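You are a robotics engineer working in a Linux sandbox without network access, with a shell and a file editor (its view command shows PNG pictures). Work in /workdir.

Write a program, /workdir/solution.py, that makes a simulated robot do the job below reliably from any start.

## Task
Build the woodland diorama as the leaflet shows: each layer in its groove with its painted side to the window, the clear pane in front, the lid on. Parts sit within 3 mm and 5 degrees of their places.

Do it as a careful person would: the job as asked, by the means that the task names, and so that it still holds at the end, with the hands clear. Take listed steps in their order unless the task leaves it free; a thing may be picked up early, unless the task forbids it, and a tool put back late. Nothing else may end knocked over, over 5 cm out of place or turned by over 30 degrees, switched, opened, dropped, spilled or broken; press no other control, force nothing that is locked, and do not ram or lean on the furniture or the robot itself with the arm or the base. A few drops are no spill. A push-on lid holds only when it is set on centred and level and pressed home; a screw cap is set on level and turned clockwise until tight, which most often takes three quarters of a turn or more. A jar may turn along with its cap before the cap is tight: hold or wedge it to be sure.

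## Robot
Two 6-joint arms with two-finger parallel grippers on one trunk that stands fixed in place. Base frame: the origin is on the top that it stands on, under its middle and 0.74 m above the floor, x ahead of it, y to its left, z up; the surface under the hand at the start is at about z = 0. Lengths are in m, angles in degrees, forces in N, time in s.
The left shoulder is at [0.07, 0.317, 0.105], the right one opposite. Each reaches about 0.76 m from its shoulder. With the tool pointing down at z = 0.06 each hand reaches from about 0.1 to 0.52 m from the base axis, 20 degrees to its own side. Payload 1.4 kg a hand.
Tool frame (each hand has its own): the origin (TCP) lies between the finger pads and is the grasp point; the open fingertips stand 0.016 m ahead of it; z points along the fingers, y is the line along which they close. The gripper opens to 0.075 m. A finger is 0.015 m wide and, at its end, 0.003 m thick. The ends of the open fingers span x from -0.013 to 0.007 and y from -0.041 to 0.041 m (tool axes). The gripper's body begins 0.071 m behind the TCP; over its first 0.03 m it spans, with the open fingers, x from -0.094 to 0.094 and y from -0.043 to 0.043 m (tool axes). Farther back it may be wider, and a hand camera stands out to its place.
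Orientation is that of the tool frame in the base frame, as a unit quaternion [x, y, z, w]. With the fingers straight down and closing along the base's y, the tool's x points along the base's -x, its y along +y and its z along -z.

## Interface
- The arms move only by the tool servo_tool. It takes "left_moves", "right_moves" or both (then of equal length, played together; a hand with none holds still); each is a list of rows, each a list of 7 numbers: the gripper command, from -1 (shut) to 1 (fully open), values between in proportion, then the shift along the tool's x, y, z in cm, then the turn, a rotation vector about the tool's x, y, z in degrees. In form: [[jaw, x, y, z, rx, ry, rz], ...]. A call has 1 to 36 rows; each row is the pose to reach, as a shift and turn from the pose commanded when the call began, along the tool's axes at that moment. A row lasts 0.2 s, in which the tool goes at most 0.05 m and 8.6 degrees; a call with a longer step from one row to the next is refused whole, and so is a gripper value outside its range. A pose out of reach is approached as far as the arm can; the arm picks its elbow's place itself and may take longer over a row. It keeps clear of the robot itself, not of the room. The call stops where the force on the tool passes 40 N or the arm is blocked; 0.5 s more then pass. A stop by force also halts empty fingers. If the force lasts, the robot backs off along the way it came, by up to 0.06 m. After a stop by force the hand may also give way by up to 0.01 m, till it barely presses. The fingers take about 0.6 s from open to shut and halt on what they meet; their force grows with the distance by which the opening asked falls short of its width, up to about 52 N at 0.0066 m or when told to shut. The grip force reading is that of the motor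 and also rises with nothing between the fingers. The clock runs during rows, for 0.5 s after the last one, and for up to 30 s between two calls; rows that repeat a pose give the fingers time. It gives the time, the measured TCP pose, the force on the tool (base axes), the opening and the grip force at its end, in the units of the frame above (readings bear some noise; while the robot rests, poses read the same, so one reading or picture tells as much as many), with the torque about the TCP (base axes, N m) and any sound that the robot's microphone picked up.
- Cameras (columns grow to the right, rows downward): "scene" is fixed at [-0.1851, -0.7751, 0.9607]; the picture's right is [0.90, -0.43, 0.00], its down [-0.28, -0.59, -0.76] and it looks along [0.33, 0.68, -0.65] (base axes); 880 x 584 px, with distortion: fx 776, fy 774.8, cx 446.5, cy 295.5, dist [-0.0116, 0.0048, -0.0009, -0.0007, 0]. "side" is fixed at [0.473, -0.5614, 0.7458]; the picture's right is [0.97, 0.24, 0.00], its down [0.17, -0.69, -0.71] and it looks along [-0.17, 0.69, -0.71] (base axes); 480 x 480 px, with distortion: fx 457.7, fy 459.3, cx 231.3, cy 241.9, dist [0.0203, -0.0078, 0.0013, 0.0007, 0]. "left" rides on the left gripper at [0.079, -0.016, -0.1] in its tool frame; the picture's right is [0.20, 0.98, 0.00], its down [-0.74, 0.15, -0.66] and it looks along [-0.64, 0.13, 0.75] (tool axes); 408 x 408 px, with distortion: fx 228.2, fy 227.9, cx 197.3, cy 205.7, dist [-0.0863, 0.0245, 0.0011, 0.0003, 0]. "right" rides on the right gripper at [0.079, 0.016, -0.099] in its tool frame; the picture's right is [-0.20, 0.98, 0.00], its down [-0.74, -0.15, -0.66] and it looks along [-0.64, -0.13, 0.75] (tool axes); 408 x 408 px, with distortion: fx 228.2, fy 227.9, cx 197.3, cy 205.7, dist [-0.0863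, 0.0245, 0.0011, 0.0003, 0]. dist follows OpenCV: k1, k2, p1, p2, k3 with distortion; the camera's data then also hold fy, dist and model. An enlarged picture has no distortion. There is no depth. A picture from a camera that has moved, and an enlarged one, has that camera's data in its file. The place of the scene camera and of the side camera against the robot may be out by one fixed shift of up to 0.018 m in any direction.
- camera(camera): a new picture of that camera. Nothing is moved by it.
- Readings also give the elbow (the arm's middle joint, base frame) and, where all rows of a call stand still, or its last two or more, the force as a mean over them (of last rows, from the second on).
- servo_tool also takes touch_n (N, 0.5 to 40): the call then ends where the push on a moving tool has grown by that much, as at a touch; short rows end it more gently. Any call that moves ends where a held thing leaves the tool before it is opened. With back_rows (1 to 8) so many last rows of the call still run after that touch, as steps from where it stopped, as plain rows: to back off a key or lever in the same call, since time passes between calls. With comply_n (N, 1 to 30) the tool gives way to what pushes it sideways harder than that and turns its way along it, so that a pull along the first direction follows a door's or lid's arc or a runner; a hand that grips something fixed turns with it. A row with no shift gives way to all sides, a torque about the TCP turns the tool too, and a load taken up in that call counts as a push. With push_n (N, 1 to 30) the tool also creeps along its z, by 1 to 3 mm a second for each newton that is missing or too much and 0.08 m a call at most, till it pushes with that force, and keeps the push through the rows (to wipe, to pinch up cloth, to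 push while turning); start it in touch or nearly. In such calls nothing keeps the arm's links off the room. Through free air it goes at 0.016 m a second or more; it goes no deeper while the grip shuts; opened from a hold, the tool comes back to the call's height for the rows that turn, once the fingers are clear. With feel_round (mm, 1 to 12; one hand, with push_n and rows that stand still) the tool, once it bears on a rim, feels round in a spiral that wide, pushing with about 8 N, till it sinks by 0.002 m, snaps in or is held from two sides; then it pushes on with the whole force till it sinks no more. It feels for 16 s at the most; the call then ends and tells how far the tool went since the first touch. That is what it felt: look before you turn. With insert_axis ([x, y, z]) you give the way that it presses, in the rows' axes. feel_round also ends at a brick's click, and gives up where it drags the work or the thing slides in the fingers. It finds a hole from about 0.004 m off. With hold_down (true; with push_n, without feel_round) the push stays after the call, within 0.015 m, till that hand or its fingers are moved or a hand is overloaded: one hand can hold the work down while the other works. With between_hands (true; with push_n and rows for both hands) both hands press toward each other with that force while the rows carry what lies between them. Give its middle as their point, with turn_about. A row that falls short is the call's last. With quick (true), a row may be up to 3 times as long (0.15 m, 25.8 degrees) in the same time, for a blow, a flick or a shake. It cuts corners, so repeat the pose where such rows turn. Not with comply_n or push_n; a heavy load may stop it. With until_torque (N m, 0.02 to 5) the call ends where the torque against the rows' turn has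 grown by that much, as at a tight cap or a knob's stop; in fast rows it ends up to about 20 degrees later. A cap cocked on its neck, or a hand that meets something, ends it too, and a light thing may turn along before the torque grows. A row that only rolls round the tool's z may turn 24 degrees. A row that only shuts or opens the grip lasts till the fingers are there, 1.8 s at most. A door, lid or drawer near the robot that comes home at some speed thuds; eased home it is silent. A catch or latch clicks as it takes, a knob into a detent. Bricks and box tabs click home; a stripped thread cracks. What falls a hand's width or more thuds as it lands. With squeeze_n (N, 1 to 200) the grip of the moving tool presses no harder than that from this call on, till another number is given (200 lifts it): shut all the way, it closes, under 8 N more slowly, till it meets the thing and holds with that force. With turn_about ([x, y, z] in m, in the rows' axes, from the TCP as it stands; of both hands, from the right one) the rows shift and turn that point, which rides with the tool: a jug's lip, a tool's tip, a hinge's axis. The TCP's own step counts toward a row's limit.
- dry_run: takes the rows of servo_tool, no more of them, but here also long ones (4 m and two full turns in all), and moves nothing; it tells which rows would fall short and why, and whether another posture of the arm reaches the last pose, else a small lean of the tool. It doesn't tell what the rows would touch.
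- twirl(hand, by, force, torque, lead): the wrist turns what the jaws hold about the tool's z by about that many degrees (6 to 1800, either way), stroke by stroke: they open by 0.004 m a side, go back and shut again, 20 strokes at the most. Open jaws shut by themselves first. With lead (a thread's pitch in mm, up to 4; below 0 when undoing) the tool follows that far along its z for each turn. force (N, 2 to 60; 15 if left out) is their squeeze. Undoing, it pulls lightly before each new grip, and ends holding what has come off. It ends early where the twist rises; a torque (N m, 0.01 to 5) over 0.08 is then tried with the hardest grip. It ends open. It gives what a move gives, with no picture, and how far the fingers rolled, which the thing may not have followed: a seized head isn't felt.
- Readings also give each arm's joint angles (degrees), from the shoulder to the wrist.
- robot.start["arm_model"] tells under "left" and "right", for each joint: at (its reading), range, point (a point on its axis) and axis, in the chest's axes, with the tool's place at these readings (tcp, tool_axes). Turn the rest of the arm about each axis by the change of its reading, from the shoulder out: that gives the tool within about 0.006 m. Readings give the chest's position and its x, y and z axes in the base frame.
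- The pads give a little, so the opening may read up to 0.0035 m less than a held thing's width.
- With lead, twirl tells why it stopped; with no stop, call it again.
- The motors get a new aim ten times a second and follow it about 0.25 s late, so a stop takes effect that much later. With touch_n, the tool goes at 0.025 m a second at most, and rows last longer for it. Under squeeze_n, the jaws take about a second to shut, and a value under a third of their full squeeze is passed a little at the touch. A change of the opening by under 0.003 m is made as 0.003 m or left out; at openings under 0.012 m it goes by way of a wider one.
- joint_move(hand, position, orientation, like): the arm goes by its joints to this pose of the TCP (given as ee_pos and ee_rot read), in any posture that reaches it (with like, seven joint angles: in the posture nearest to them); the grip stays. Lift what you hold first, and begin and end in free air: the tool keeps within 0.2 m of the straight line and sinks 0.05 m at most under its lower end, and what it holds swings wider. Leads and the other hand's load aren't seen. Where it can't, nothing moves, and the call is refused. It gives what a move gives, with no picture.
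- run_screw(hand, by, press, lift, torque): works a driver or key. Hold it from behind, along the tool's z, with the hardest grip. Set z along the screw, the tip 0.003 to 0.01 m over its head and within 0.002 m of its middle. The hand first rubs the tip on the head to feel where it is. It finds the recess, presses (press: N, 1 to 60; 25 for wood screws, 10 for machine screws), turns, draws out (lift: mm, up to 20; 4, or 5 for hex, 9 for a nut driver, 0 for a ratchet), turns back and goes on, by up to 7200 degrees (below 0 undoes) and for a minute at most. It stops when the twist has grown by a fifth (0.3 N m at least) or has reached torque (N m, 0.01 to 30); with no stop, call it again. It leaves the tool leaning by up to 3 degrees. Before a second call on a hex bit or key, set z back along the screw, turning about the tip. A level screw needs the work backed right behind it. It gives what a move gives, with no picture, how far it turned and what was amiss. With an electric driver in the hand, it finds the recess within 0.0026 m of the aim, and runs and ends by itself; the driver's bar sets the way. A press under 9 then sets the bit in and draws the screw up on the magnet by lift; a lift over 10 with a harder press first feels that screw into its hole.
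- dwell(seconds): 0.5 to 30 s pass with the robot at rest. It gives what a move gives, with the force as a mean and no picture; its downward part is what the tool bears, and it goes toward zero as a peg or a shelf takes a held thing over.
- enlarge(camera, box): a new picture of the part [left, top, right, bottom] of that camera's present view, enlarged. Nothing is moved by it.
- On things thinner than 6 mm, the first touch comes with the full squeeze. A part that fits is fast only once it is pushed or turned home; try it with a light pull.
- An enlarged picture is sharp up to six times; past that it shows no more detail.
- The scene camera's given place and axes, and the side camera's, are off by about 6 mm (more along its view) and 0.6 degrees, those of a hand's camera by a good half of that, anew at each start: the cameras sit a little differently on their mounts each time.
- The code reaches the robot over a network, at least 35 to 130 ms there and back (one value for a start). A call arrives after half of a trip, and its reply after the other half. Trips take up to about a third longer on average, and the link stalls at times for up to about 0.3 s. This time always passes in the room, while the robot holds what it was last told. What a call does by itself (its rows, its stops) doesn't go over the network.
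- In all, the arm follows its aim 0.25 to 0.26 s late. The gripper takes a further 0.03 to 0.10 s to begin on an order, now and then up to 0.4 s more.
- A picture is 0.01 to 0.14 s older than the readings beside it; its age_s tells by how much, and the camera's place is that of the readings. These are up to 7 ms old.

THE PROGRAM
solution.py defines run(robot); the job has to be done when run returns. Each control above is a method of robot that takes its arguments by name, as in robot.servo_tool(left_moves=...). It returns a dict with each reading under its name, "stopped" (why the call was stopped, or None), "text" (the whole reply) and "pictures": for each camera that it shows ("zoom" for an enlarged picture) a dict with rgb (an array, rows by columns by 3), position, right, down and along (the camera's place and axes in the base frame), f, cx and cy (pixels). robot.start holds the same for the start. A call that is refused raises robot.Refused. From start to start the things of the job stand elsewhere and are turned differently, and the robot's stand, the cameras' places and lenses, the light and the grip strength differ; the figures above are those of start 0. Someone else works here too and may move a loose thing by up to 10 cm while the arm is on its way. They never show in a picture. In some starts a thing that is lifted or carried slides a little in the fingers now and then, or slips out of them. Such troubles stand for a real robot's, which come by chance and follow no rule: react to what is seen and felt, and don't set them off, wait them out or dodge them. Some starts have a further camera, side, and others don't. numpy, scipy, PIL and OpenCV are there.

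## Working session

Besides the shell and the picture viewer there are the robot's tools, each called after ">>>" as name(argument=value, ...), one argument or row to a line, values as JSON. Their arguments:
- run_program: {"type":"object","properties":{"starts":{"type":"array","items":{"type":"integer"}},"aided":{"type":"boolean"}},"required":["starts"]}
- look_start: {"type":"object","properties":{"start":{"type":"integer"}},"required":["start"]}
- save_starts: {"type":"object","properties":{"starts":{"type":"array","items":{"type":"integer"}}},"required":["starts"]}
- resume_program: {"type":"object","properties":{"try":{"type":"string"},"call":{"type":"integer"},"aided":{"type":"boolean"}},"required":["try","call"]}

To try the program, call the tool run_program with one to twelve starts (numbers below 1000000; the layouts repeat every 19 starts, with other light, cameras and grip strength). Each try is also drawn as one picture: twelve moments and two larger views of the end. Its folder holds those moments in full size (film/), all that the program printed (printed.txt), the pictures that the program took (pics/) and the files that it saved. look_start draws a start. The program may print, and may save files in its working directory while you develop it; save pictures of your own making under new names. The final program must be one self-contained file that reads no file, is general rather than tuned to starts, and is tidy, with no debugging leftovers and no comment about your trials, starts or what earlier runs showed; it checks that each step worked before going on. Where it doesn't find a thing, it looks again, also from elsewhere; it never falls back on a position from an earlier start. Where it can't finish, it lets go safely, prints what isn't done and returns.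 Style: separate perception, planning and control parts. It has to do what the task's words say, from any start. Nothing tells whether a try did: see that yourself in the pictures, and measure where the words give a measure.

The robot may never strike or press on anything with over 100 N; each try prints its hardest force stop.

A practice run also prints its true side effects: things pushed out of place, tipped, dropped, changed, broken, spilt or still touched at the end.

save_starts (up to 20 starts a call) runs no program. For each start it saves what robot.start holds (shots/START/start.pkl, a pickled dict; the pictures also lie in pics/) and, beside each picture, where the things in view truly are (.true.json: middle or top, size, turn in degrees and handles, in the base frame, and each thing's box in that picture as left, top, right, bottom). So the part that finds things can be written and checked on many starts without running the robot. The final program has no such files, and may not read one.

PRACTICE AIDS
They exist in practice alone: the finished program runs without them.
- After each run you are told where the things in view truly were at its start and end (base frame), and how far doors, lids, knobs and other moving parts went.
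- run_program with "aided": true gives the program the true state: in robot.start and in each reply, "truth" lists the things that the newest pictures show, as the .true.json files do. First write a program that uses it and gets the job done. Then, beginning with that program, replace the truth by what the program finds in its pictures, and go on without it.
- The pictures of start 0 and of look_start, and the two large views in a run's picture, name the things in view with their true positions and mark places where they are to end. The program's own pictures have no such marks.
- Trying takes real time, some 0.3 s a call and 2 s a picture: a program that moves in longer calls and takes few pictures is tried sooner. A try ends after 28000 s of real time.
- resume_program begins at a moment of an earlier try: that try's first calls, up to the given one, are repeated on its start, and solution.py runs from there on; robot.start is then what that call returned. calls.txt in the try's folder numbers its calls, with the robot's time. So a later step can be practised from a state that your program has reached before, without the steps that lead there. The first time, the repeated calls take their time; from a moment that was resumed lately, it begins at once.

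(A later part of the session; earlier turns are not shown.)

```bash
cd /workdir; cat > src/a_geometry.py <<'EOF'
import cv2
import numpy as np
from scipy import ndimage
from scipy.optimize import least_squares, minimize
from scipy.spatial.transform import Rotation

# ======================================================================
# Geometry: poses are 4x4 matrices, lengths are in m, angles in degrees
# ======================================================================

UP = np.array([0.0, 0.0, 1.0])
HANDS = ("left", "right")


def unit(v):
    v = np.asarray(v, float)
    return v / np.linalg.norm(v, axis=-1, keepdims=True)


def pose(position=(0, 0, 0), rotation=None):
    matrix = np.eye(4)
    matrix[:3, 3] = position
    if rotation is not None:
        matrix[:3, :3] = rotation
    return matrix


def shift(x=0.0, y=0.0, z=0.0):
    return pose((x, y, z))


def turn(axis, degrees):
    c, s = np.cos(np.radians(degrees)), np.sin(np.radians(degrees))
    i, j = {"x": (1, 2), "y": (2, 0), "z": (0, 1)}[axis]
    matrix = np.eye(4)
    matrix[i, i] = matrix[j, j] = c
    matrix[i, j], matrix[j, i] = -s, s
    return matrix


def inverse(matrix):
    rotation = matrix[:3, :3].T
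    return pose(-rotation @ matrix[:3, 3], rotation)


def apply(matrix, points):
    return np.asarray(points, float) @ matrix[:3, :3].T + matrix[:3, 3]


def twist_to_pose(twist):
    """A twist is a shift (m) followed by a rotation vector (rad)."""
    return pose(twist[:3], cv2.Rodrigues(np.array(twist[3:], float))[0])


def pose_to_twist(matrix):
    return np.r_[matrix[:3, 3], Rotation.from_matrix(matrix[:3, :3]).as_rotvec()]


def gap(a, b):
    """Distance and angle between two poses."""
    twist = pose_to_twist(inverse(a) @ b)
    return np.linalg.norm(twist[:3]), np.degrees(np.linalg.norm(twist[3:]))


def blend(a, b, share):
    return a @ twist_to_pose(share * pose_to_twist(inverse(a) @ b))


def on_table(x, y, yaw, z=0.0):
    return shift(x, y, z) @ turn("z", yaw)


def yaw_of(matrix):
    return np.degrees(np.arctan2(matrix[1, 0], matrix[0, 0]))


def tilt_of(matrix):
    return np.degrees(np.arccos(np.clip(matrix[2, 2], -1, 1)))


def wrap(degrees):
    return (degrees + 180) % 360 - 180
EOF
cat > src/b_kin.py <<'EOF'


# ======================================================================
# The arms. Joints: swivel, shoulder, elbow, wrist pitch, yaw and roll
# ======================================================================

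ARM_FOOT = {"left": np.array([0.06, 0.3, 0.105]), "right": np.array([0.06, -0.3, 0.105])}
SHOULDER_OUT, UPPER_ARM, FOREARM, FOREARM_RISE, WRIST_LINK = 0.02, 0.264, 0.245, 0.06, 0.074
WRIST_IN_TOOL = np.array([-0.044, 0.0, -0.1663])
JOINT_LOW = np.array([-148.0, -88, 2, -88, -88, -118])
JOINT_HIGH = np.array([148.0, 118, 175, 88, 88, 118])


def joints_from_reading(hand, reading):
    side = -1 if hand == "left" else 1
    return np.array([side * reading[0], reading[1], reading[3], reading[4],
                     side * (90 - reading[5]), side * reading[6]])


def arm_frames(hand, joints):
    """Poses of the shoulder, the elbow, the wrist's two bends and the tool."""
    shoulder = pose(ARM_FOOT[hand]) @ turn("z", joints[0]) @ shift(x=SHOULDER_OUT) @ turn("y", joints[1])
    elbow = shoulder @ shift(z=UPPER_ARM) @ turn("y", joints[2] - 90)
    pitch = elbow @ shift(x=FOREARM, z=FOREARM_RISE) @ turn("y", joints[3])
    yaw = pitch @ shift(x=WRIST_LINK) @ turn("z", joints[4])
    tool = yaw @ turn("x", joints[5]) @ turn("y", 90) @ pose(-WRIST_IN_TOOL)
    return shoulder, elbow, pitch, yaw, tool


def tool_pose(hand, joints):
    return arm_frames(hand, joints)[-1]


def solve_joints(hand, tool):
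    """Joint angles for a tool pose, whatever their limits; None beyond the arm's length."""
    wrist = apply(tool, WRIST_IN_TOOL) - ARM_FOOT[hand]
    swivel = np.degrees(np.arctan2(wrist[1], wrist[0]))
    local = turn("z", -swivel) @ tool
    ahead, aside, up = local[:3, 2]
    pitch = np.arctan2(-up, ahead)
    yaw = np.degrees(np.arcsin(np.clip(aside, -1, 1)))
    rest = turn("z", -yaw) @ turn("y", -np.degrees(pitch)) @ local
    roll = np.degrees(np.arctan2(rest[2, 1], rest[1, 1]))
    out = np.hypot(wrist[0], wrist[1]) - SHOULDER_OUT - WRIST_LINK * np.cos(pitch)
    height = wrist[2] + WRIST_LINK * np.sin(pitch)
    span, fore = np.hypot(out, height), np.hypot(FOREARM, FOREARM_RISE)
    if not 0.03 < span < UPPER_ARM + fore - 0.005:
        return None
    at_shoulder = np.arccos((UPPER_ARM ** 2 + span ** 2 - fore ** 2) / (2 * UPPER_ARM * span))
    at_elbow = np.arccos((UPPER_ARM ** 2 + fore ** 2 - span ** 2) / (2 * UPPER_ARM * fore))
    shoulder = np.degrees(np.arctan2(out, height) - at_shoulder)
    elbow = 180 + np.degrees(np.arctan2(FOREARM_RISE, FOREARM) - at_elbow)
    return np.array([swivel, shoulder, elbow, np.degrees(pitch) - shoulder - elbow + 90, yaw, roll])


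def joint_margin(joints):
    """Degrees left to the nearest joint limit."""
    if joints is None:
        return -180.0
    return float(np.minimum(joints - JOINT_LOW, JOINT_HIGH - joints).min())
EOF
cat > dev/common.py <<'EOF'
import sys,glob,json,pickle,os
def load_src(g,upto=None):
    for f in sorted(glob.glob('/workdir/src/*.py')):
        exec(compile(open(f).read(),f,'exec'),g)
        if upto and os.path.basename(f).startswith(upto): break
load_src(globals())
np.set_printoptions(precision=4,suppress=True,linewidth=170)
def truth(s):
    T={}
    for f in glob.glob(f'/workdir/shots/{s%19}/pics/*.true.json'):
        for t in json.load(open(f))['things']: T[t['name']]=t
    return T
def tpose(t): return on_table(t['centre'][0],t['centre'][1],t['yaw'])
def start(s): return pickle.load(open(f'/workdir/shots/{s}/start.pkl','rb'))
EOF
cat > dev/reach.py <<'EOF'
from common import *
d=start(0)
for h in HANDS:
    q=joints_from_reading(h,d[h+'_joint angles']); T=tool_pose(h,q); print(q,T[:3,3],d[h+'_ee_pos'],solve_joints(h,T))
order=['blue','purple','teal','green','yellow','red','black','clear']
def grasp(flip,tilt,u=0): # layer frame origin bottom centre
    return shift(u,0,0.1)@turn('y',tilt)@turn('z',180*flip)@turn('y',180)
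for s in range(19):
    T=truth(s); C=tpose(T['diorama case'])
    if s==4: continue
    print('==',s,T['diorama case']['centre'][:2],T['diorama case']['yaw'])
    for k,n in enumerate(order):
        if n not in ('purple','green','black','clear'): continue
        L=tpose([t for a,t in T.items() if a.startswith(n)][0])
        o='  '+n.ljust(7)
        for h in HANDS:
            for flip in (0,1):
                ok=[]
                for tilt in range(-70,71,5):
                    G=grasp(flip,tilt)
                    P=[L@shift(z=z)@G for z in (0.008,0.06,0.125)]+[C@shift(0,0.07-0.02*k,z)@G for z in (0.015,0.06,0.135)]
                    if min(joint_margin(solve_joints(h,p)) for p in P)>3: ok.append(tilt*(1 if flip else -1))
                ok.sort()
                if ok:
                    r=np.split(ok,np.where(np.diff(ok)>5)[0]+1)
                    o+=f' {h[0]}{flip}:'+','.join(f'{a[0]}..{a[-1]}' for a in r)
        print(o,end=' |')
    print()
EOF
cd dev; python3 reach.py; python3 -c "
from common import *
for f in (0,1): print(turn('y',40*(1 if f else -1))@turn('z',180*f)@turn('y',180))"
```

```text
[ 59.    1.  103.2  76.2   0.3  58.4] [0.157  0.5358 0.1271] [0.157, 0.5356, 0.127] [ 59.    1.  103.2  76.2   0.3  58.4]
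[ 0.2 24.8 72.8 82.   0.5  0.6] [ 0.3992 -0.2969  0.1311] [0.3989, -0.2969, 0.1308] [ 0.2 24.8 72.8 82.   0.5  0.6]
== 0 [0.358, 0.141] -93.0
  purple  |  green   |  black   |  clear   l0:45..70 r1:40..70 |
== 1 [0.3, 0.125] -66.0
  purple  |  green   |  black   |  clear   l0:45..70 |
== 2 [0.261, -0.261] -119.0
  purple  |  green   |  black   l0:60..70 |  clear   |
== 3 [0.274, 0.119] -62.0
  purple  |  green   |  black   |  clear   l0:50..70 |
== 5 [0.275, -0.209] -79.0
  purple  l0:50..70 |  green   l0:50..70 |  black   l0:45..70 |  clear   |
== 6 [0.365, 0.133] -93.0
  purple  |  green   |  black   |  clear   l0:45..70 r1:40..65 |
== 7 [0.283, -0.258] -82.0
  purple  l0:60..70 |  green   l0:60..70 |  black   l0:55..70 |  clear   |
== 8 [0.4, 0.101] -98.0
  purple  |  green   |  black   |  clear   l0:45..70 |
== 9 [0.342, -0.234] -84.0
  purple  l0:65..70 |  green   l0:60..70 |  black   l0:55..70 |  clear   |
== 10 [0.373, 0.131] -104.0
  purple  |  green   |  black   |  clear   r1:40..70 |
== 11 [0.244, -0.216] -79.0
  purple  l0:50..70 |  green   l0:50..70 |  black   l0:45..70 |  clear   |
== 12 [0.256, 0.119] -105.0
  purple  |  green   |  black   |  clear   |
== 13 [0.389, 0.129] -115.0
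  purple  |  green   |  black   |  clear   |
== 14 [0.324, 0.108] -63.0
  purple  |  green   |  black   |  clear   l0:50..70 |
== 15 [0.245, 0.119] -82.0
  purple  |  green   |  black   |  clear   l0:45..70 r1:30..70 |
== 16 [0.385, 0.128] -99.0
  purple  |  green   |  black   |  clear   |
== 17 [0.235, -0.207] -113.0
  purple  l0:65..70 r1:35..70 |  green   l0:55..70 r1:60..70 |  black   l0:45..70 r1:30..70 |  clear   |
== 18 [0.276, -0.21] -79.0
  purple  l0:50..70 |  green   l0:50..70 |  black   l0:45..70 |  clear   |
[[-0.766   0.      0.6428  0.    ]
 [ 0.      1.      0.      0.    ]
 [-0.6428  0.     -0.766   0.    ]
 [ 0.      0.      0.      1.    ]]
[[ 0.766  -0.     -0.6428  0.    ]
 [-0.     -1.      0.      0.    ]
 [-0.6428  0.     -0.766   0.    ]
 [ 0.      0.      0.      1.    ]]
```

```bash
cd /workdir; cat > dev/exlib.py <<'EOF'

import pickle
class Ex:
    def __init__(s,robot):
        s.r=robot; s.last=robot.start; s.log=[]
        s.cmd={h:s.read(h) for h in HANDS}; s.jaw={h:1 for h in HANDS}
        s.mount={h:inverse(s.read(h))@s.campose(robot.start['pictures'][h]) for h in HANDS}
        s.T={t['name']:t for t in robot.start.get('truth',[])}
    def tp(s,n):
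        t=[t for a,t in s.T.items() if a.startswith(n)][0]; return on_table(t['centre'][0],t['centre'][1],t['yaw'])
    def campose(s,p): return pose(p['position'],np.c_[p['right'],p['down'],p['along']])
    def read(s,h): return pose(s.last[h+'_ee_pos'],Rotation.from_quat(s.last[h+'_ee_rot']).as_matrix())
    def q(s,h): return joints_from_reading(h,s.last[h+'_joint angles'])
    def rec(s,kind,z,**k): s.log.append(dict(kind=kind,z=z,cmd=dict(s.cmd),read={h:s.read(h) for h in HANDS},q={h:s.q(h) for h in HANDS},**k))
    def rows(s,h,Ts,**kw):
        for i in range(0,len(Ts),36):
            rows=[]
            for T in Ts[i:i+36]:
                t=pose_to_twist(inverse(s.cmd[h])@T); rows.append([s.jaw[h],*map(float,t[:3]*100),*map(float,np.degrees(t[3:]))])
            s.last=s.r.servo_tool(**{h+'_moves':rows},**kw); s.cmd[h]=T
            s.rec('move',s.last,hand=h)
            if s.last['stopped']: print('STOP',s.last['stopped']); break
    def jm(s,h,T):
        s.last=s.r.joint_move(hand=h,position=T[:3,3].tolist(),orientation=Rotation.from_matrix(T[:3,:3]).as_quat().tolist()); s.cmd[h]=T; s.rec('jm',s.last,hand=h)
    def goq(s,h,q1,step=4):
        q0=solve_joints(h,s.cmd[h]); q1=np.array(q1,float)
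        n=1
        while True:
            Ts=[tool_pose(h,q0+(q1-q0)*k/n) for k in range(n+1)]
            g=np.array([gap(a,b) for a,b in zip(Ts,Ts[1:])]).max(0)
            if g[0]<0.04 and g[1]<8: break
            n+=1
        s.rows(h,Ts[1:]+[Ts[-1]])
    def go(s,h,T): s.goq(h,solve_joints(h,T))
    def line(s,h,T,step=0.01,**kw):
        d,a=gap(s.cmd[h],T); n=int(max(d/step,a/4))+1
        s.rows(h,[blend(s.cmd[h],T,k/n) for k in range(1,n+1)],**kw)
    def grip(s,h,j,**kw):
        s.jaw[h]=j; s.rows(h,[s.cmd[h]],**kw)
    def viewq(s,h,eye,target,zmin=0.16):
        best=(-1e9,None)
        d=unit(np.array(target)-eye); x=unit(np.cross(d,[0.3,1,0.1])); B=pose(eye,np.c_[x,np.cross(d,x),d])
        for r in range(0,360,5):
            T=B@turn('z',r)@turn('x',-20)@inverse(s.mount[h]); q=solve_joints(h,T)
            low=apply(T,[[0,.04,.016],[0,-.04,.016],[-.094,.043,-.07],[-.094,-.043,-.07],[.094,0,-.09]])[:,2].min()
            m=min(joint_margin(q),(low-zmin)*1000)
            if m>best[0]: best=(m,q)
        return best
    def zoom(s,cam,box,tag=''):
        z=s.r.enlarge(camera=cam,box=[int(b) for b in box]); s.rec('pic',z,cam=cam,tag=tag,pic=z['pictures']['zoom']); return z['pictures']['zoom']
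    def pic(s,cam,tag=''):
        z=s.r.camera(camera=cam); s.rec('pic',z,cam=cam,tag=tag,pic=z['pictures'][cam]); return z['pictures'][cam]
    def zoom_at(s,cam,X,r,tag=''):
        p=s.r.start['pictures'][cam]; C=s.read(cam)@s.mount[cam] if cam in HANDS else s.campose(p)
        d=apply(inverse(C),X); c=d[:2]/d[2]; c=c*(1+p['dist'][0]*(c@c)+p['dist'][1]*(c@c)**2)*p['f']+[p['cx'],p['cy']]; k=p['f']/d[2]*r
        h,w=p['rgb'].shape[:2]; k=min(k,h/2); c=np.clip(c,k,[w-k,h-k])
        return s.zoom(cam,[c[0]-k,c[1]-k,c[0]+k,c[1]+k],tag)
    def save(s): pickle.dump(s.log,open('log.pkl','wb'))
def run(robot):
    e=Ex(robot)
    try: main(e)
    finally: e.save(); print('.\n'*5)
EOF
cat > dev/mkex.sh <<'EOF'
cd /workdir; cat src/a_*.py src/b_*.py dev/exlib.py $1 > solution.py
EOF
cat > dev/ex1.py <<'EOF'
def main(e):
    C=e.tp('diorama case'); B=e.tp('lid board'); K=e.tp('layer rack')
    for h in HANDS:
        q=e.q(h); e.goq(h,[q[0],-10,85,70,0,0])
        e.jm(h,e.cmd[h]); print(h,solve_joints(h,e.cmd[h])-e.q(h))
    e.goq('right',[-70,-10,85,70,0,0])
    for cam in ('scene','side'):
        e.zoom_at(cam,apply(C,[0,0,.06]),0.125,'case'); e.zoom_at(cam,apply(B,[0,0,.04]),0.17,'board'); e.zoom_at(cam,apply(K,[0,0,.04]),0.17,'rack')
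    for h,F,eye,tg in [('left',C,(0,-0.03,0.36),(0,0,.1)),('left',C,(-0.13,-0.03,0.30),(0,0,.08)),('left',C,(-0.08,-0.15,0.30),(0,0,.08)),('left',K,(0,-0.05,0.38),(0,0,.08)),('right',B,(0,0,0.33),(0,0,.04)),('right',B,(-0.15,-0.05,0.28),(0,0,.04))]:
        m,q=e.viewq(h,apply(F,eye),apply(F,tg)); print(h,eye,m,q)
        if m<0: continue
        e.goq(h,q); print('  err',np.round(q-e.q(h),1))
        e.pic(h); e.zoom_at(h,apply(F,tg),0.13)
        if F is C:
            for x in (-1,1):
                for y in (-1,1): e.zoom_at(h,apply(F,[x*.066,y*.055,.1]),0.05)
    e.goq('left',[10,-10,85,70,0,0])
    for roll in (0,-60):
        e.goq('right',[40,0,85,80,0,roll])
        for j in (1,-1):
            e.grip('right',j)
            for cam in ('scene','side'): e.zoom_at(cam,apply(e.read('right'),[0,0,-.06]),0.12,'grip')
            e.pic('right','grip')
EOF
sh dev/mkex.sh dev/ex1.py
```

```text
(no output)
```

>>> run_program(
  starts=[3],
  aided=true,
)

```text
start 3: the program ran to its end; ended at 50 s after 60 calls; force stops 0; side effects: none; picture: runs/003_start3/film.png
truly, at the start (base frame, m): diorama case middle [0.274, 0.119, 0.062], turned -62.0 degrees; blue sky layer middle [0.36, 0.37, 0.058], turned -86.0 degrees; purple mountain layer middle [0.226, 0.361, 0.058], turned -86.0 degrees; teal hill layer middle [0.258, -0.228, 0.058], turned -79.0 degrees; green fir layer middle [0.45, 0.376, 0.058], turned -86.0 degrees; yellow fence layer middle [0.315, 0.367, 0.058], turned -86.0 degrees; red toadstool layer middle [0.405, 0.373, 0.058], turned -86.0 degrees; black bough layer middle [0.27, 0.364, 0.058], turned -86.0 degrees; clear pane middle [0.217, -0.236, 0.058], turned -79.0 degrees; skylight lid middle [0.378,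 -0.205, 0.036], turned -79.0 degrees; lid board middle [0.337, -0.213, 0.014], turned -79.0 degrees; layer rack middle [0.338, 0.368, 0.014], turned -86.0 degrees; floral paper pad middle [0.63, -0.325, 0.006], turned -88.0 degrees; door lever middle [-0.111, 0.772, 0.281], turned to -0.0 degrees (shut 0.0, open 40.0)
truly, at the end (base frame, m): diorama case middle [0.274, 0.119, 0.062], turned -62.0 degrees; blue sky layer middle [0.36, 0.37, 0.058], turned -86.0 degrees; purple mountain layer middle [0.226, 0.361, 0.058], turned -86.0 degrees; teal hill layer middle [0.258, -0.228, 0.058], turned -79.0 degrees; green fir layer middle [0.45, 0.376, 0.058], turned -86.0 degrees; yellow fence layer middle [0.315, 0.367, 0.058], turned -86.0 degrees; red toadstool layer middle [0.405, 0.373, 0.058], turned -86.0 degrees; black bough layer middle [0.27, 0.364, 0.058], turned -86.0 degrees; clear pane middle [0.217, -0.236, 0.058], turned -79.0 degrees; skylight lid middle [0.378, -0.205, 0.036], turned -79.0 degrees; lid board middle [0.337, -0.213, 0.014], turned -79.0 degrees; layer rack middle [0.338, 0.368, 0.014], turned -86.0 degrees; diorama leaflet middle [0.618, 0.158, 0.133], turned -93.0 degrees; floral paper pad middle [0.63, -0.325, 0.006], turned -88.0 degrees; ledger paper pad middle [0.63, 0.56, 0.006], turned -93.0 degrees
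truly, parts that move: door lever turns from 0 (shut) to 40 (open) degrees: -0 at the start, -0 to -0 on the way, -0 at the end
left [ 7.10542736e-15 -3.00000000e-01  2.00000000e-01 -6.00000000e-01
  4.00000000e-01 -6.00000000e-01]
right [ 0.1 -0.2  0.2 -0.6 -0.3 -0.4]
left (0, -0.03, 0.36) 3.4413131352220603 [ -19.78182931  -21.70440776  101.27309677   84.55868686  -12.92171575
 -111.75320249]
  err [-0.1 -0.1  0.1  0.6 -0.7 -0.9]
left (-0.13, -0.03, 0.3) 10.449265728811156 [-77.10400471 -19.529705   110.67794745  77.55073427  28.32142481
  50.24648818]
  err [-0.  -0.1  0.3 -0.6  0.8  0.7]
left (-0.08, -0.15, 0.3) 17.179596972446205 [-34.05162998 -41.93765425 117.98728501  70.82040303  -1.12338695
 -79.72902239]
  err [-0.6 -0.2  0.2 -0.7 -0.2 -1.3]
left (0, -0.05, 0.38) 3.7447962758662072 [  47.88846397  -29.76667741  107.22463584   84.25520372  -24.58721385
 -111.63843706]
  err [ 0.1  0.4 -0.6  0.8 -0.7 -0.6]
right (0, 0, 0.33) 7.558042125023277 [ -8.96155893 -16.3035098  105.71541409  80.44195787  18.59162153
 107.63119739]
  err [ 0.4 -0.1  0.   0.3  0.6  1.1]
right (-0.15, -0.05, 0.28) 6.43451481787298 [ 30.93326638 -13.67081176 100.53479243  81.56548518 -15.58600127
 108.62676508]
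  err [ 0.2  0.1 -0.1  0.4 -0.7  0.5]
.
.
.
.
.
```

```bash
cd /workdir; cat >> dev/common.py <<'EOF'
def loadlog(run): return pickle.load(open(glob.glob(f'/workdir/runs/{run}*/log.pkl')[0],'rb'))
def sheet(ims,cols,out='/workdir/v/a.png',size=None,labels=None):
    ims=[np.ascontiguousarray(i) for i in ims]
    if size: ims=[cv2.resize(i,(int(i.shape[1]*size/i.shape[0]),size),interpolation=cv2.INTER_AREA if i.shape[0]>size else cv2.INTER_CUBIC) for i in ims]
    h=max(i.shape[0] for i in ims); w=max(i.shape[1] for i in ims); rows=-(-len(ims)//cols)
    S=np.zeros((rows*h,cols*w,3),np.uint8)
    for k,i in enumerate(ims):
        i=i.copy(); cv2.putText(i,str(labels[k] if labels else k),(4,16),0,0.55,(255,0,255),2)
        S[k//cols*h:k//cols*h+i.shape[0],k%cols*w:k%cols*w+i.shape[1]]=i
    cv2.imwrite(out,S[:,:,::-1])
EOF
cd dev; python3 -c "
from common import *
P=[l for l in loadlog('003') if l['kind']=='pic']
print([(i,p['cam'],p['tag']) for i,p in enumerate(P)][24:])
sheet([p['pic']['rgb'] for p in P[6:30]],6,labels=list(range(6,30)),size=330)"
```

```text
[(24, 'left', ''), (25, 'left', ''), (26, 'right', ''), (27, 'right', ''), (28, 'right', ''), (29, 'right', ''), (30, 'scene', 'grip'), (31, 'side', 'grip'), (32, 'right', 'grip'), (33, 'scene', 'grip'), (34, 'side', 'grip'), (35, 'right', 'grip'), (36, 'scene', 'grip'), (37, 'side', 'grip'), (38, 'right', 'grip'), (39, 'scene', 'grip'), (40, 'side', 'grip'), (41, 'right', 'grip')]
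```

View /workdir/v/a.png

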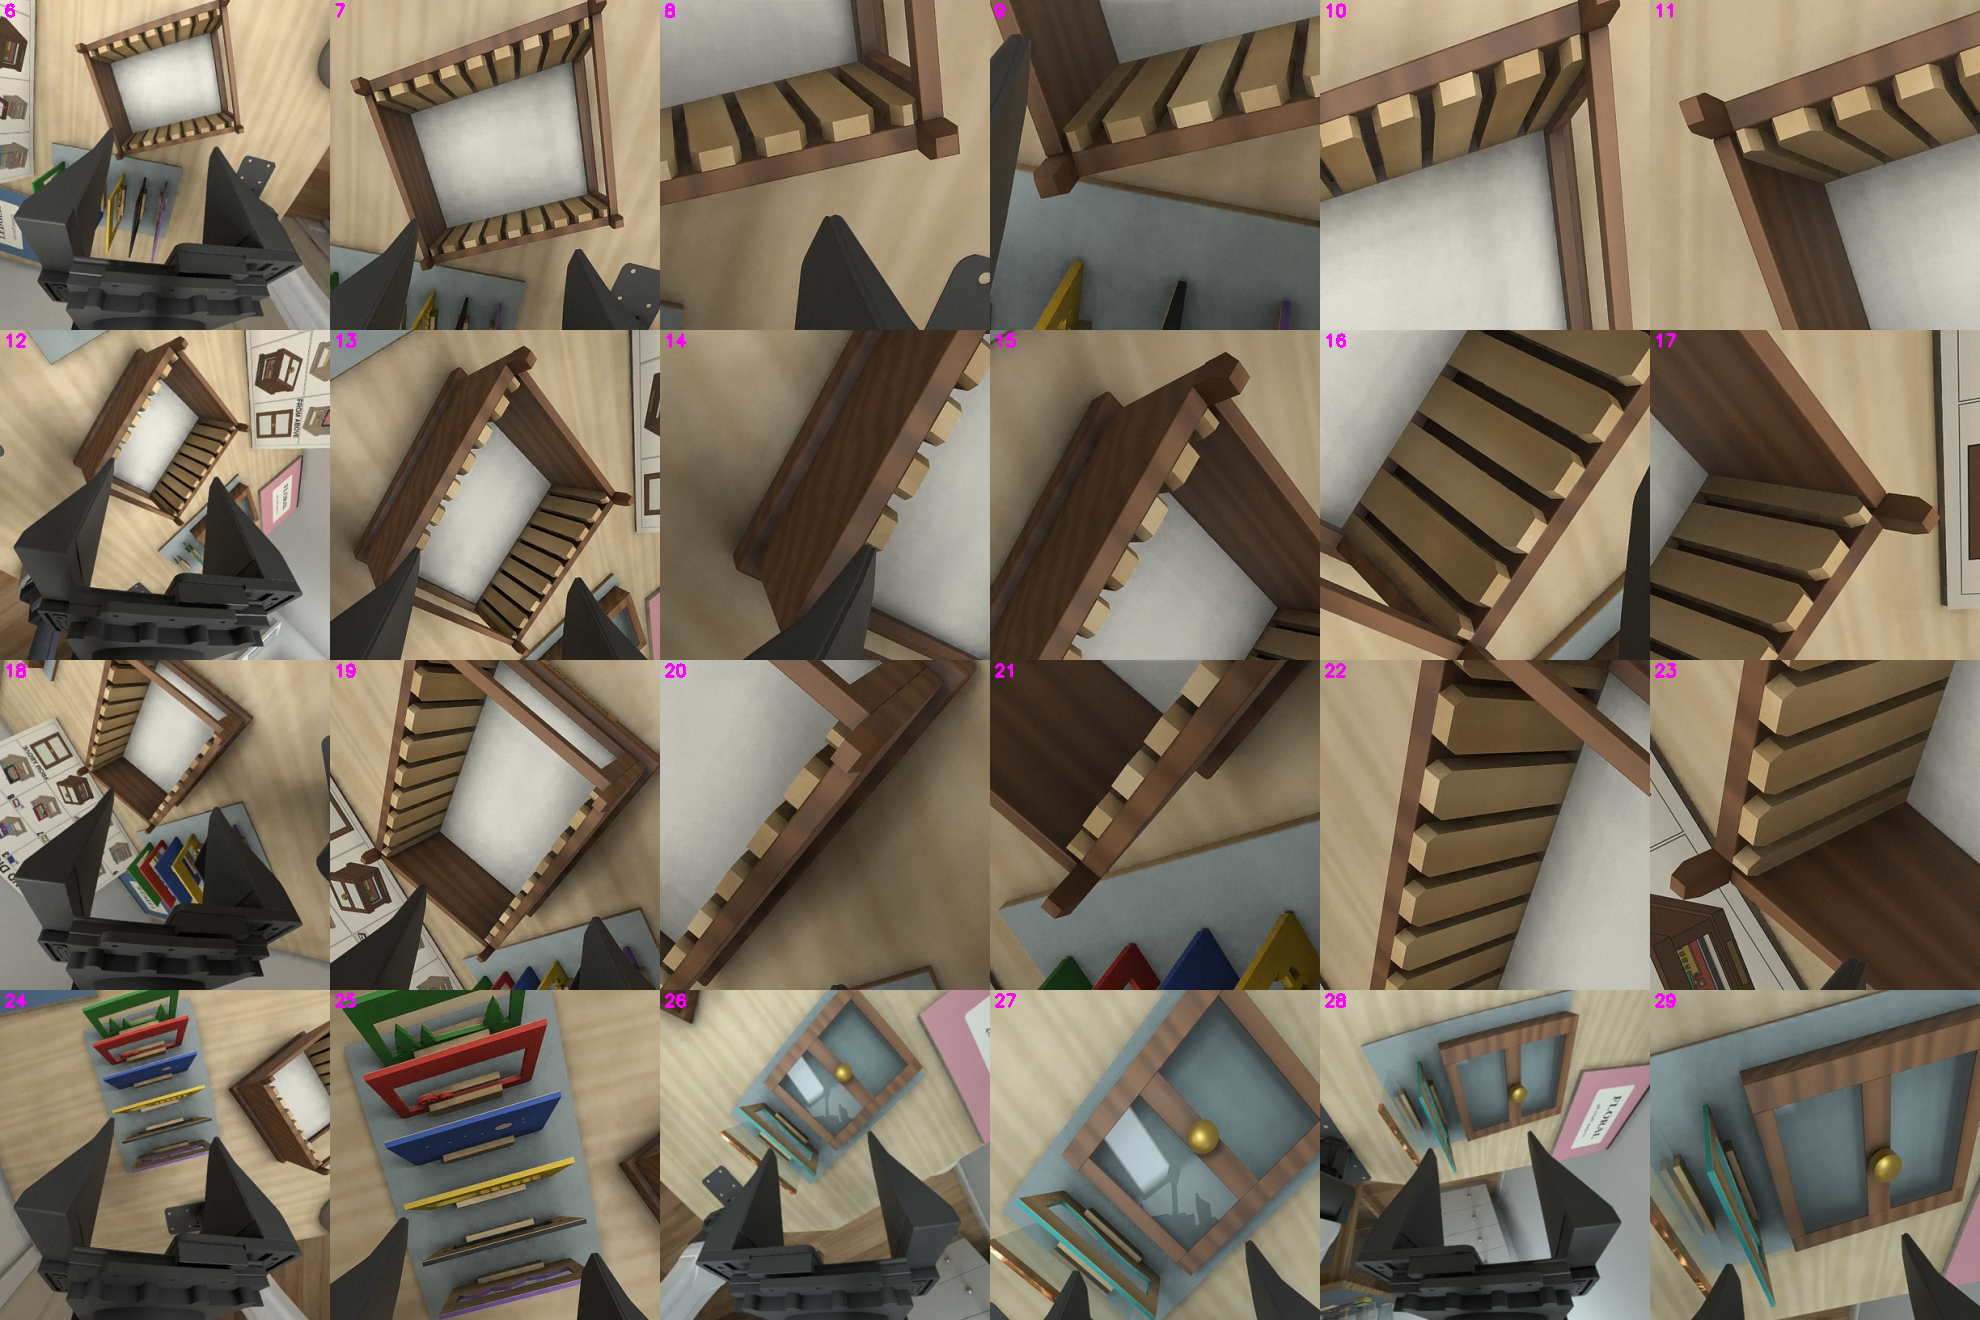

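```bash
cd /workdir/dev; python3 -c "
from common import *
P=[l for l in loadlog('003') if l['kind']=='pic']
def c(i):
    im=P[i]['pic']['rgb']
    return im[:,150:730] if im.shape[1]>600 else im
L=[2,3,5,30,33,34,35,36,39,40,0,41]
sheet([c(i) for i in L],4,labels=L,size=460)"
```

```text
(no output)
```

View /workdir/v/a.png

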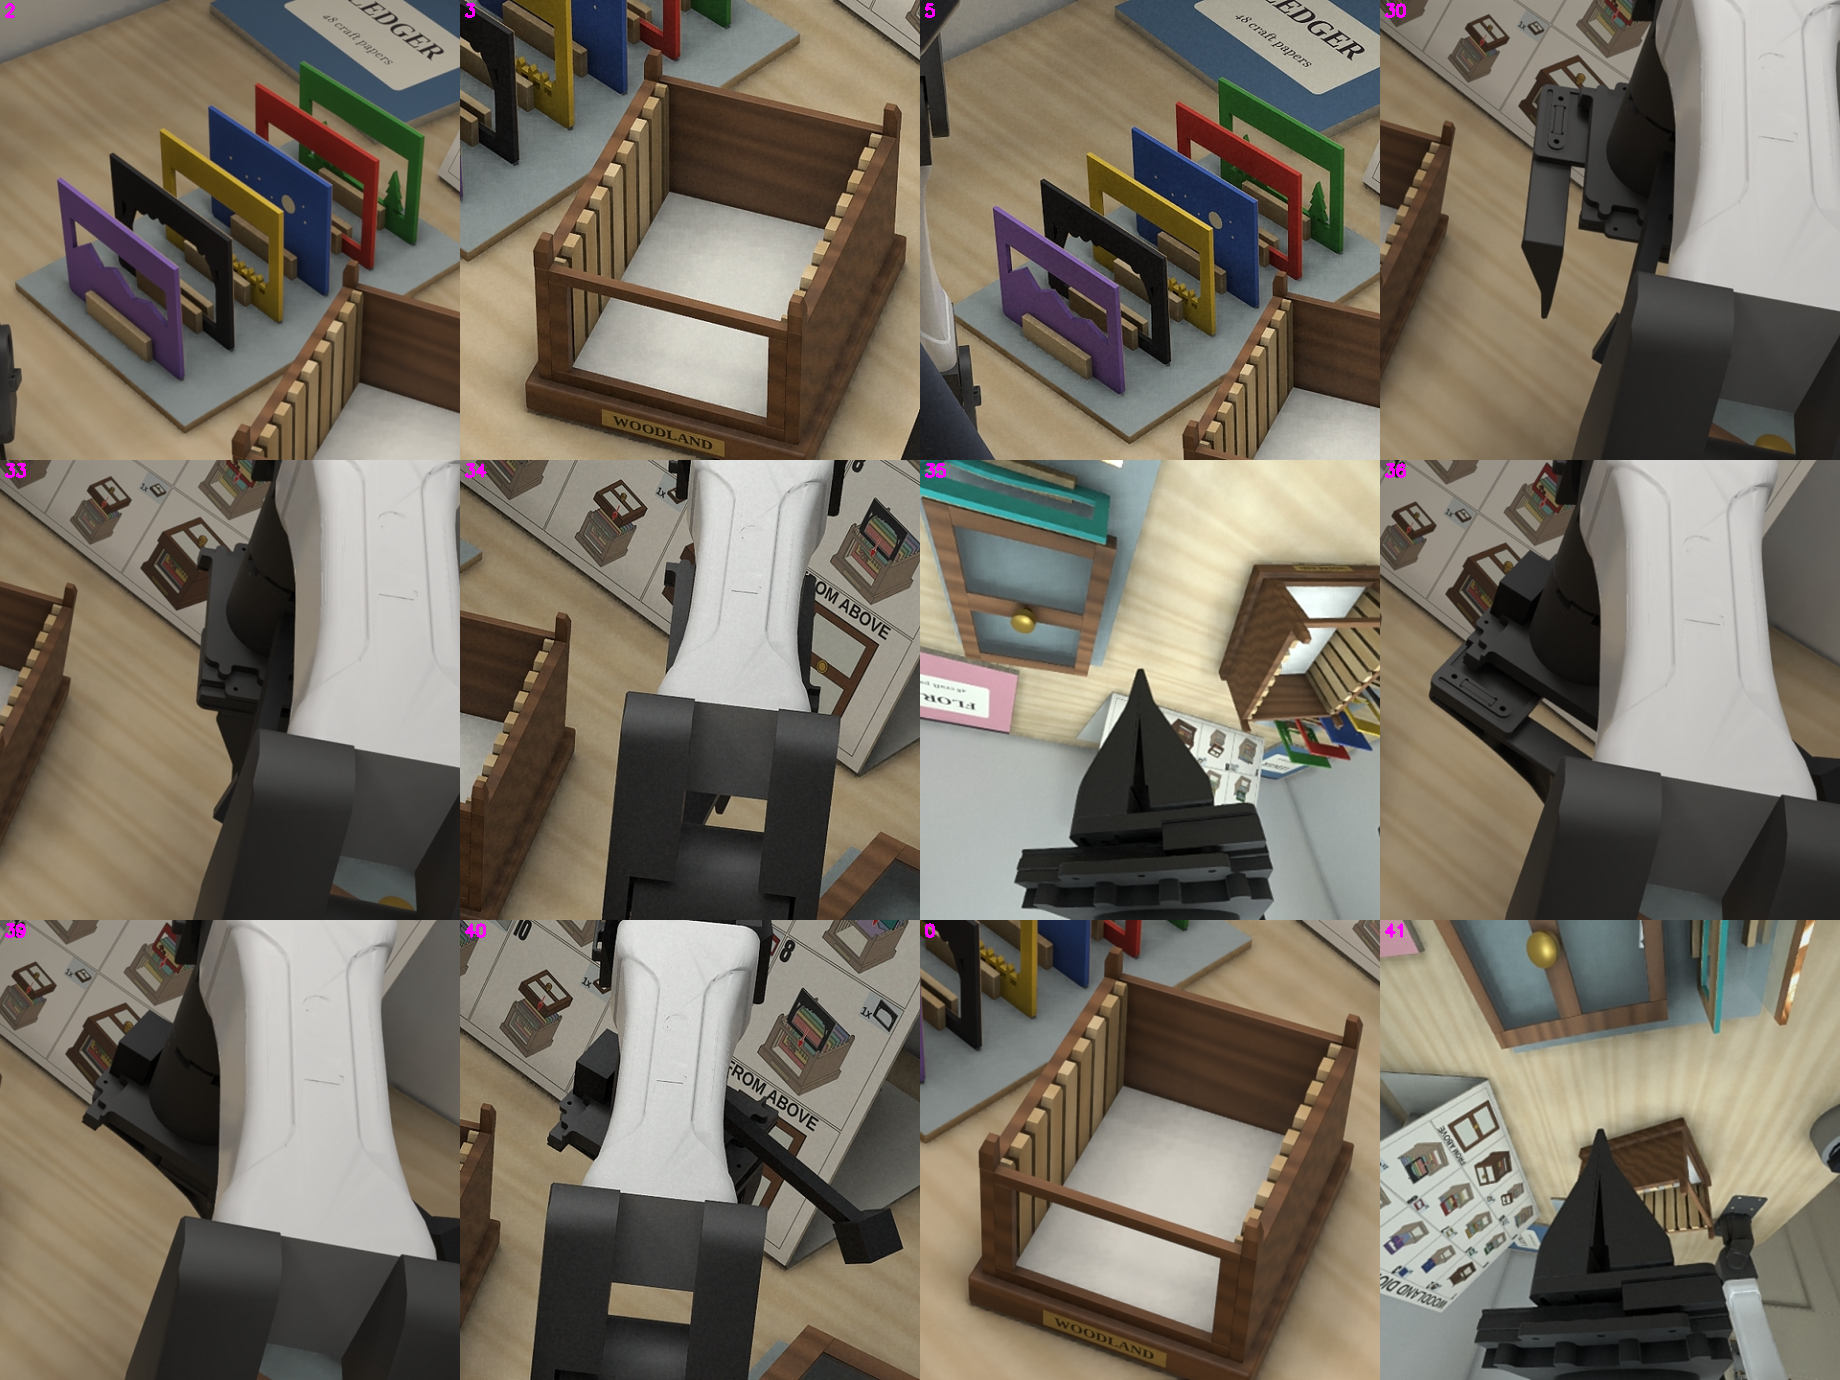

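```bash
cd /workdir; cat > src/c_vision.py <<'EOF'


# ======================================================================
# Perception: cameras, and fitting the edges of a model to pictures
# ======================================================================

class View:
    """A picture and its camera. The camera's axes are right, down and along."""

    def __init__(self, picture):
        self.rgb = np.asarray(picture["rgb"])
        axes = np.c_[picture["right"], picture["down"], picture["along"]]
        self.pose = pose(picture["position"], Rotation.from_matrix(axes).as_matrix())
        self.focal = np.array([picture["f"], picture.get("fy", picture["f"])], float)
        self.centre = np.array([picture["cx"], picture["cy"]], float)
        self.dist = np.asarray(picture.get("dist", np.zeros(5)), float)
        self.size = np.array(self.rgb.shape[1::-1])
        self.tones = cv2.GaussianBlur(np.log(self.rgb.astype(np.float32) + 12), (0, 0), 0.7)

    def pixels(self, points):
        """Where points, given in the camera's frame, show in the picture."""
        flat = points[..., :2] / np.maximum(points[..., 2:], 1e-3)
        if self.dist.any():
            k1, k2, p1, p2 = self.dist[:4]
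            x, y = flat[..., 0], flat[..., 1]
            r2 = np.minimum(x * x + y * y, 3.0)
            flat = flat * (1 + k1 * r2 + k2 * r2 * r2)[..., None] + np.stack(
                [2 * p1 * x * y + p2 * (r2 + 2 * x * x), p1 * (r2 + 2 * y * y) + 2 * p2 * x * y], -1)
        return flat * self.focal + self.centre

    def project(self, points):
        return self.pixels(apply(inverse(self.pose), points))

    def holds(self, pixels, border=2):
        return ((pixels >= border) & (pixels <= self.size - 1 - border)).all(-1)


def sample(image, pixels):
    """The image's values at pixel positions of any array shape."""
    flat = pixels.reshape(-1, 2).astype(np.float32)
    padded = np.concatenate([flat, np.zeros((1024 - len(flat) % 1024, 2), np.float32)])
    values = cv2.remap(image, padded.reshape(-1, 1024, 2), None, cv2.INTER_LINEAR,
                       borderMode=cv2.BORDER_REPLICATE)
    return values.reshape((-1,) + image.shape[2:])[:len(flat)].reshape(pixels.shape[:-1] + image.shape[2:])


class Solid:
    """A convex body of one material, given by its corners."""

    def __init__(self, corners, material):
        self.corners, self.material = np.asarray(corners, float), material
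        self.planes = np.unique(ConvexHull(self.corners).equations.round(8) + 0.0, axis=0)

    def moved(self, matrix):
        return Solid(apply(matrix, self.corners), self.material)

    def edges(self):
        on_plane = np.abs(self.corners @ self.planes[:, :3].T + self.planes[:, 3]) < 1e-6
        shared = on_plane.astype(int) @ on_plane.T
        return [(self.corners[i], self.corners[j]) for i, j in zip(*np.nonzero(np.triu(shared, 1) >= 2))]

    def entry(self, eye, rays):
        """The multiple of each ray at which it enters the body; infinite if it misses."""
        slope = rays @ self.planes[:, :3].T
        slope[np.abs(slope) < 1e-12] = 1e-12
        cut = -(self.planes[:, :3] @ eye + self.planes[:, 3]) / slope
        near = np.where(slope < 0, cut, 0).max(1)
        far = np.where(slope > 0, cut, np.inf).min(1)
        return np.where(near < far, near, np.inf)


def corners(xs, ys, zs):
    return [(x, y, z) for x in xs for y in ys for z in zs]


def both(value):
    return -value, value
EOF
sed -i 's/^from scipy.spatial.transform import Rotation/from scipy.spatial import ConvexHull\nfrom scipy.spatial.transform import Rotation/' src/a_geometry.py
cd dev; python3 -c "
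from common import *
P=[l for l in loadlog('003') if l['kind']=='pic']
a=cv2.resize(P[7]['pic']['rgb'],None,fx=2.4,fy=2.4,interpolation=cv2.INTER_CUBIC)
b=cv2.resize(P[3]['pic']['rgb'],None,fx=2,fy=2,interpolation=cv2.INTER_CUBIC)
g=lambda i:(255*(i/255.)**.7).astype(np.uint8)
sheet([g(a),g(b)],2); print(a.shape)"
```

```text
(979, 979, 3)
```

View /workdir/v/a.png

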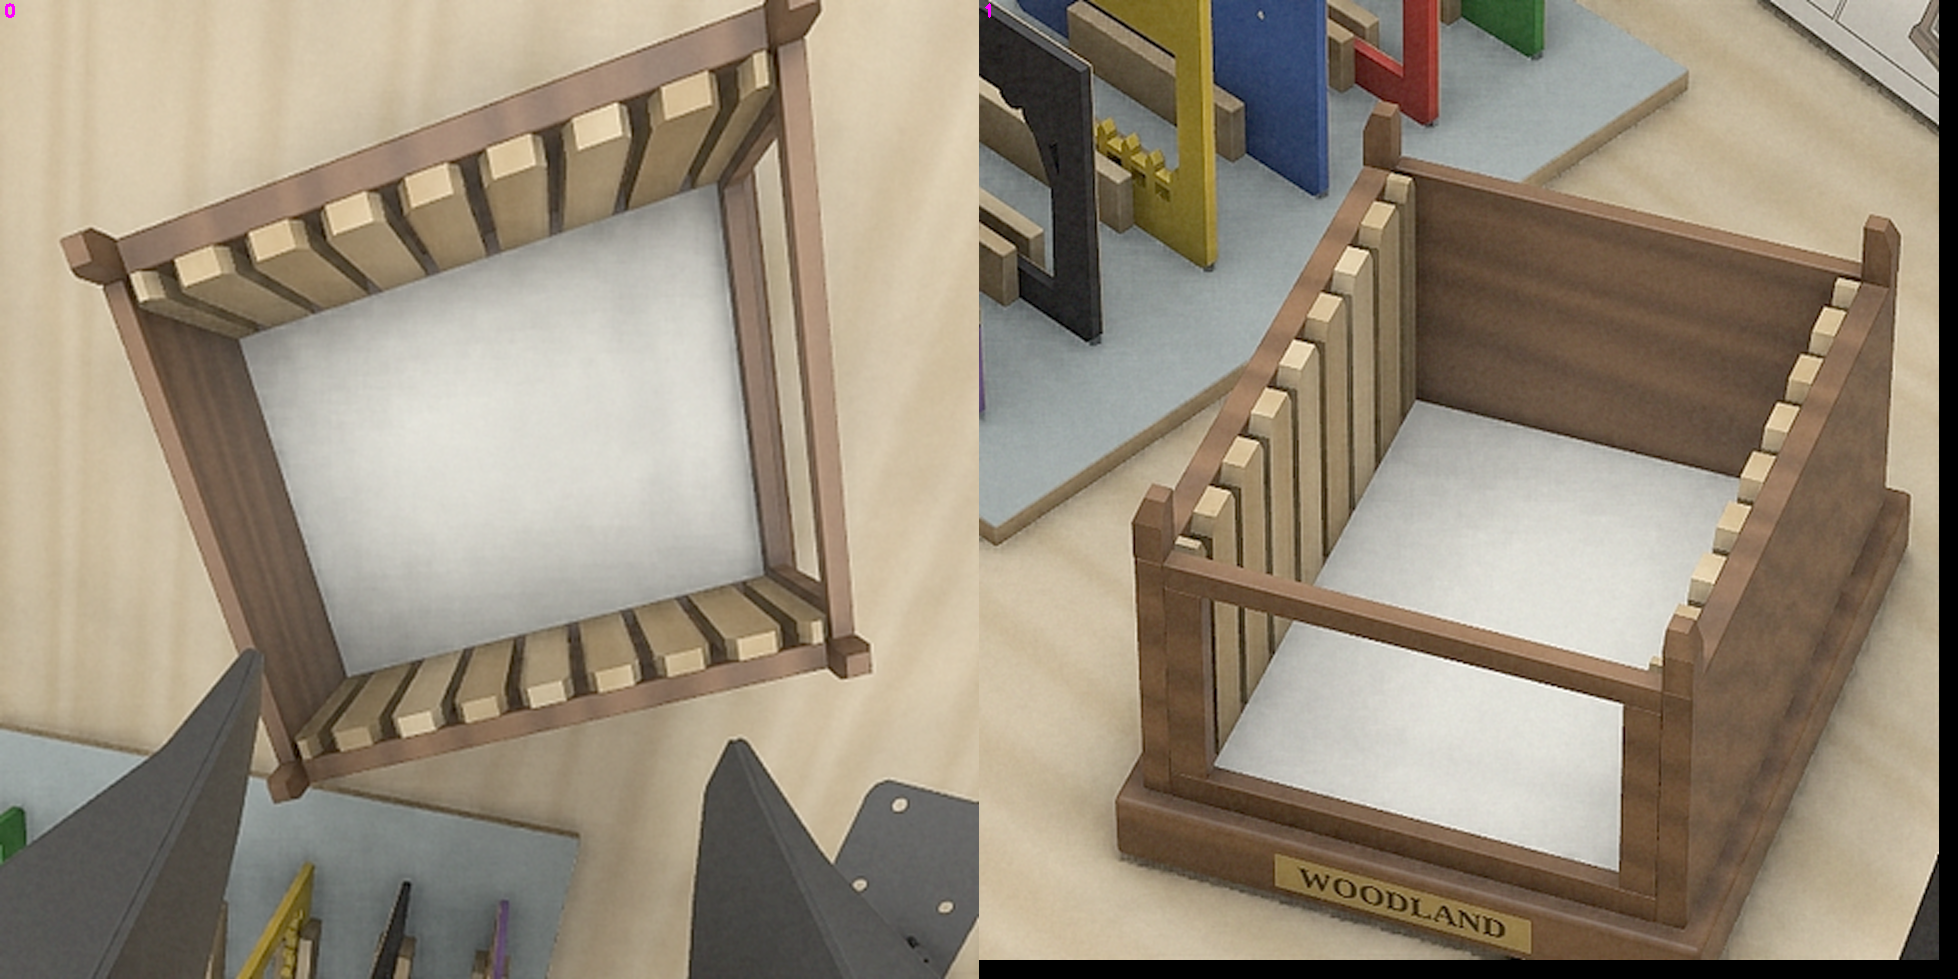

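```bash
cd /workdir/dev; cat > ba0.py <<'EOF'
from common import *
P=[l for l in loadlog('003') if l['kind']=='pic']
C=tpose(truth(3)['diorama case'])
d0=dict(xr=.06,xi=.066,xo=.074,yi=.08,yo=.086,zf=.02,zw=.105,zp=.018,pitch=.02,rt=.005,zr=.105,pxa=.067,pxb=.073,pya=.08,pyb=.085,zs=.118)
def obs(d):
    globals().update(d)
    A=[((xr,yi,zf),(240,339)),((-xr,yi,zf),(346,676)),((xr,-yi,zf),(718,183)),((-xr,-yi,zf),(763,576)),((xi,yi,zw),(127,273)),((xi,-yi,zw),(777,44)),((-xi,-yi,zw),(827,641)),((-xi,yi,zw),(300,762)),
     ((xi,rt,zr),(400,178)),((xi,-rt,zr),(437,165)),((xr,rt,zr),(410,204)),((xr,-rt,zr),(447,191)),
     ((xi,rt-3*pitch,zr),(660,86)),((xi,-rt-3*pitch,zr),(703,71)),((xr,rt-3*pitch,zr),(668,116)),((xr,-rt-3*pitch,zr),(711,101)),
     ((xi,rt+3*pitch,zr),(175,258)),((xi,-rt+3*pitch,zr),(208,246)),((xr,rt+3*pitch,zr),(184,284)),((xr,-rt+3*pitch,zr),(217,272)),
     ((pxb,pyb,.123),(61,240)),((pxb,pya,.123),(82,232)),((pxa,pya,.123),(91,259)),((pxa,pyb,.123),(70,266))]
    B=[((-.08,-.092,0),(1118,854)),((-.08,-.092,zp),(1116,797)),((.08,.092,zp),(1910,492)),((.08,.092,0),(1907,542)),((-xo,-yo,zp),(1143,784)),((xo,-yo,zp),(1686,926)),((xo,yo,zp),(1885,504)),
     ((-xo,-yo,zw),(1135,555)),((xo,-yo,zw),(1693,684)),((xo,yo,zw),(1896,278)),((-xi,yi,zw),(1396,167)),((xi,yi,zw),(1862,278)),((-xr,yi,zf),(1416,399)),
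     ((-pxb,-pya,.123),(1152,484)),((-pxa,-pya,.123),(1173,488)),((-pxa,-pyb,.123),(1164,505)),((-pxb,-pyb,.123),(1143,500)),((pxa,-pya,.123),(1675,613)),((pxb,-pya,.123),(1697,618)),((pxb,-pyb,.123),(1692,637)),((pxa,-pyb,.123),(1670,632)),((xi,-yo,zs),(1664,654)),((xo,-yo,zs),(1694,661))]
    return A,B
V=[View(P[7]['pic']),View(P[3]['pic'])]
def res(x):
    d=dict(zip(d0,x[12:])); r=[]
    for k,o in enumerate(obs(d)):
        X=np.array([a for a,b in o]); u=(np.array([b for a,b in o])-[979*k,0]+.5)/[2.4,2][k]-.5
        r.append((V[k].project(apply(C@twist_to_pose(x[6*k:6*k+6]),X))-u).ravel())
    return np.concatenate(r)
s=least_squares(res,np.r_[np.zeros(12),list(d0.values())]); print(np.std(s.fun),s.x[:12]); print({k:round(v*1000,1) for k,v in zip(d0,s.x[12:].tolist())})
EOF
python3 ba0.py
```

```text
0.94596830712372 [ 0.0184 -0.0034  0.0101  0.0185 -0.0562 -0.0213  0.0135  0.0094 -0.0213 -0.0023 -0.0024 -0.0008]
{'xr': 60.6, 'xi': 66.5, 'xo': 74.6, 'yi': 80.2, 'yo': 84.4, 'zf': 22.0, 'zw': 104.4, 'zp': 21.0, 'pitch': 20.1, 'rt': 4.6, 'zr': 105.6, 'pxa': 67.0, 'pxb': 72.6, 'pya': 78.0, 'pyb': 84.1, 'zs': 115.0}
```

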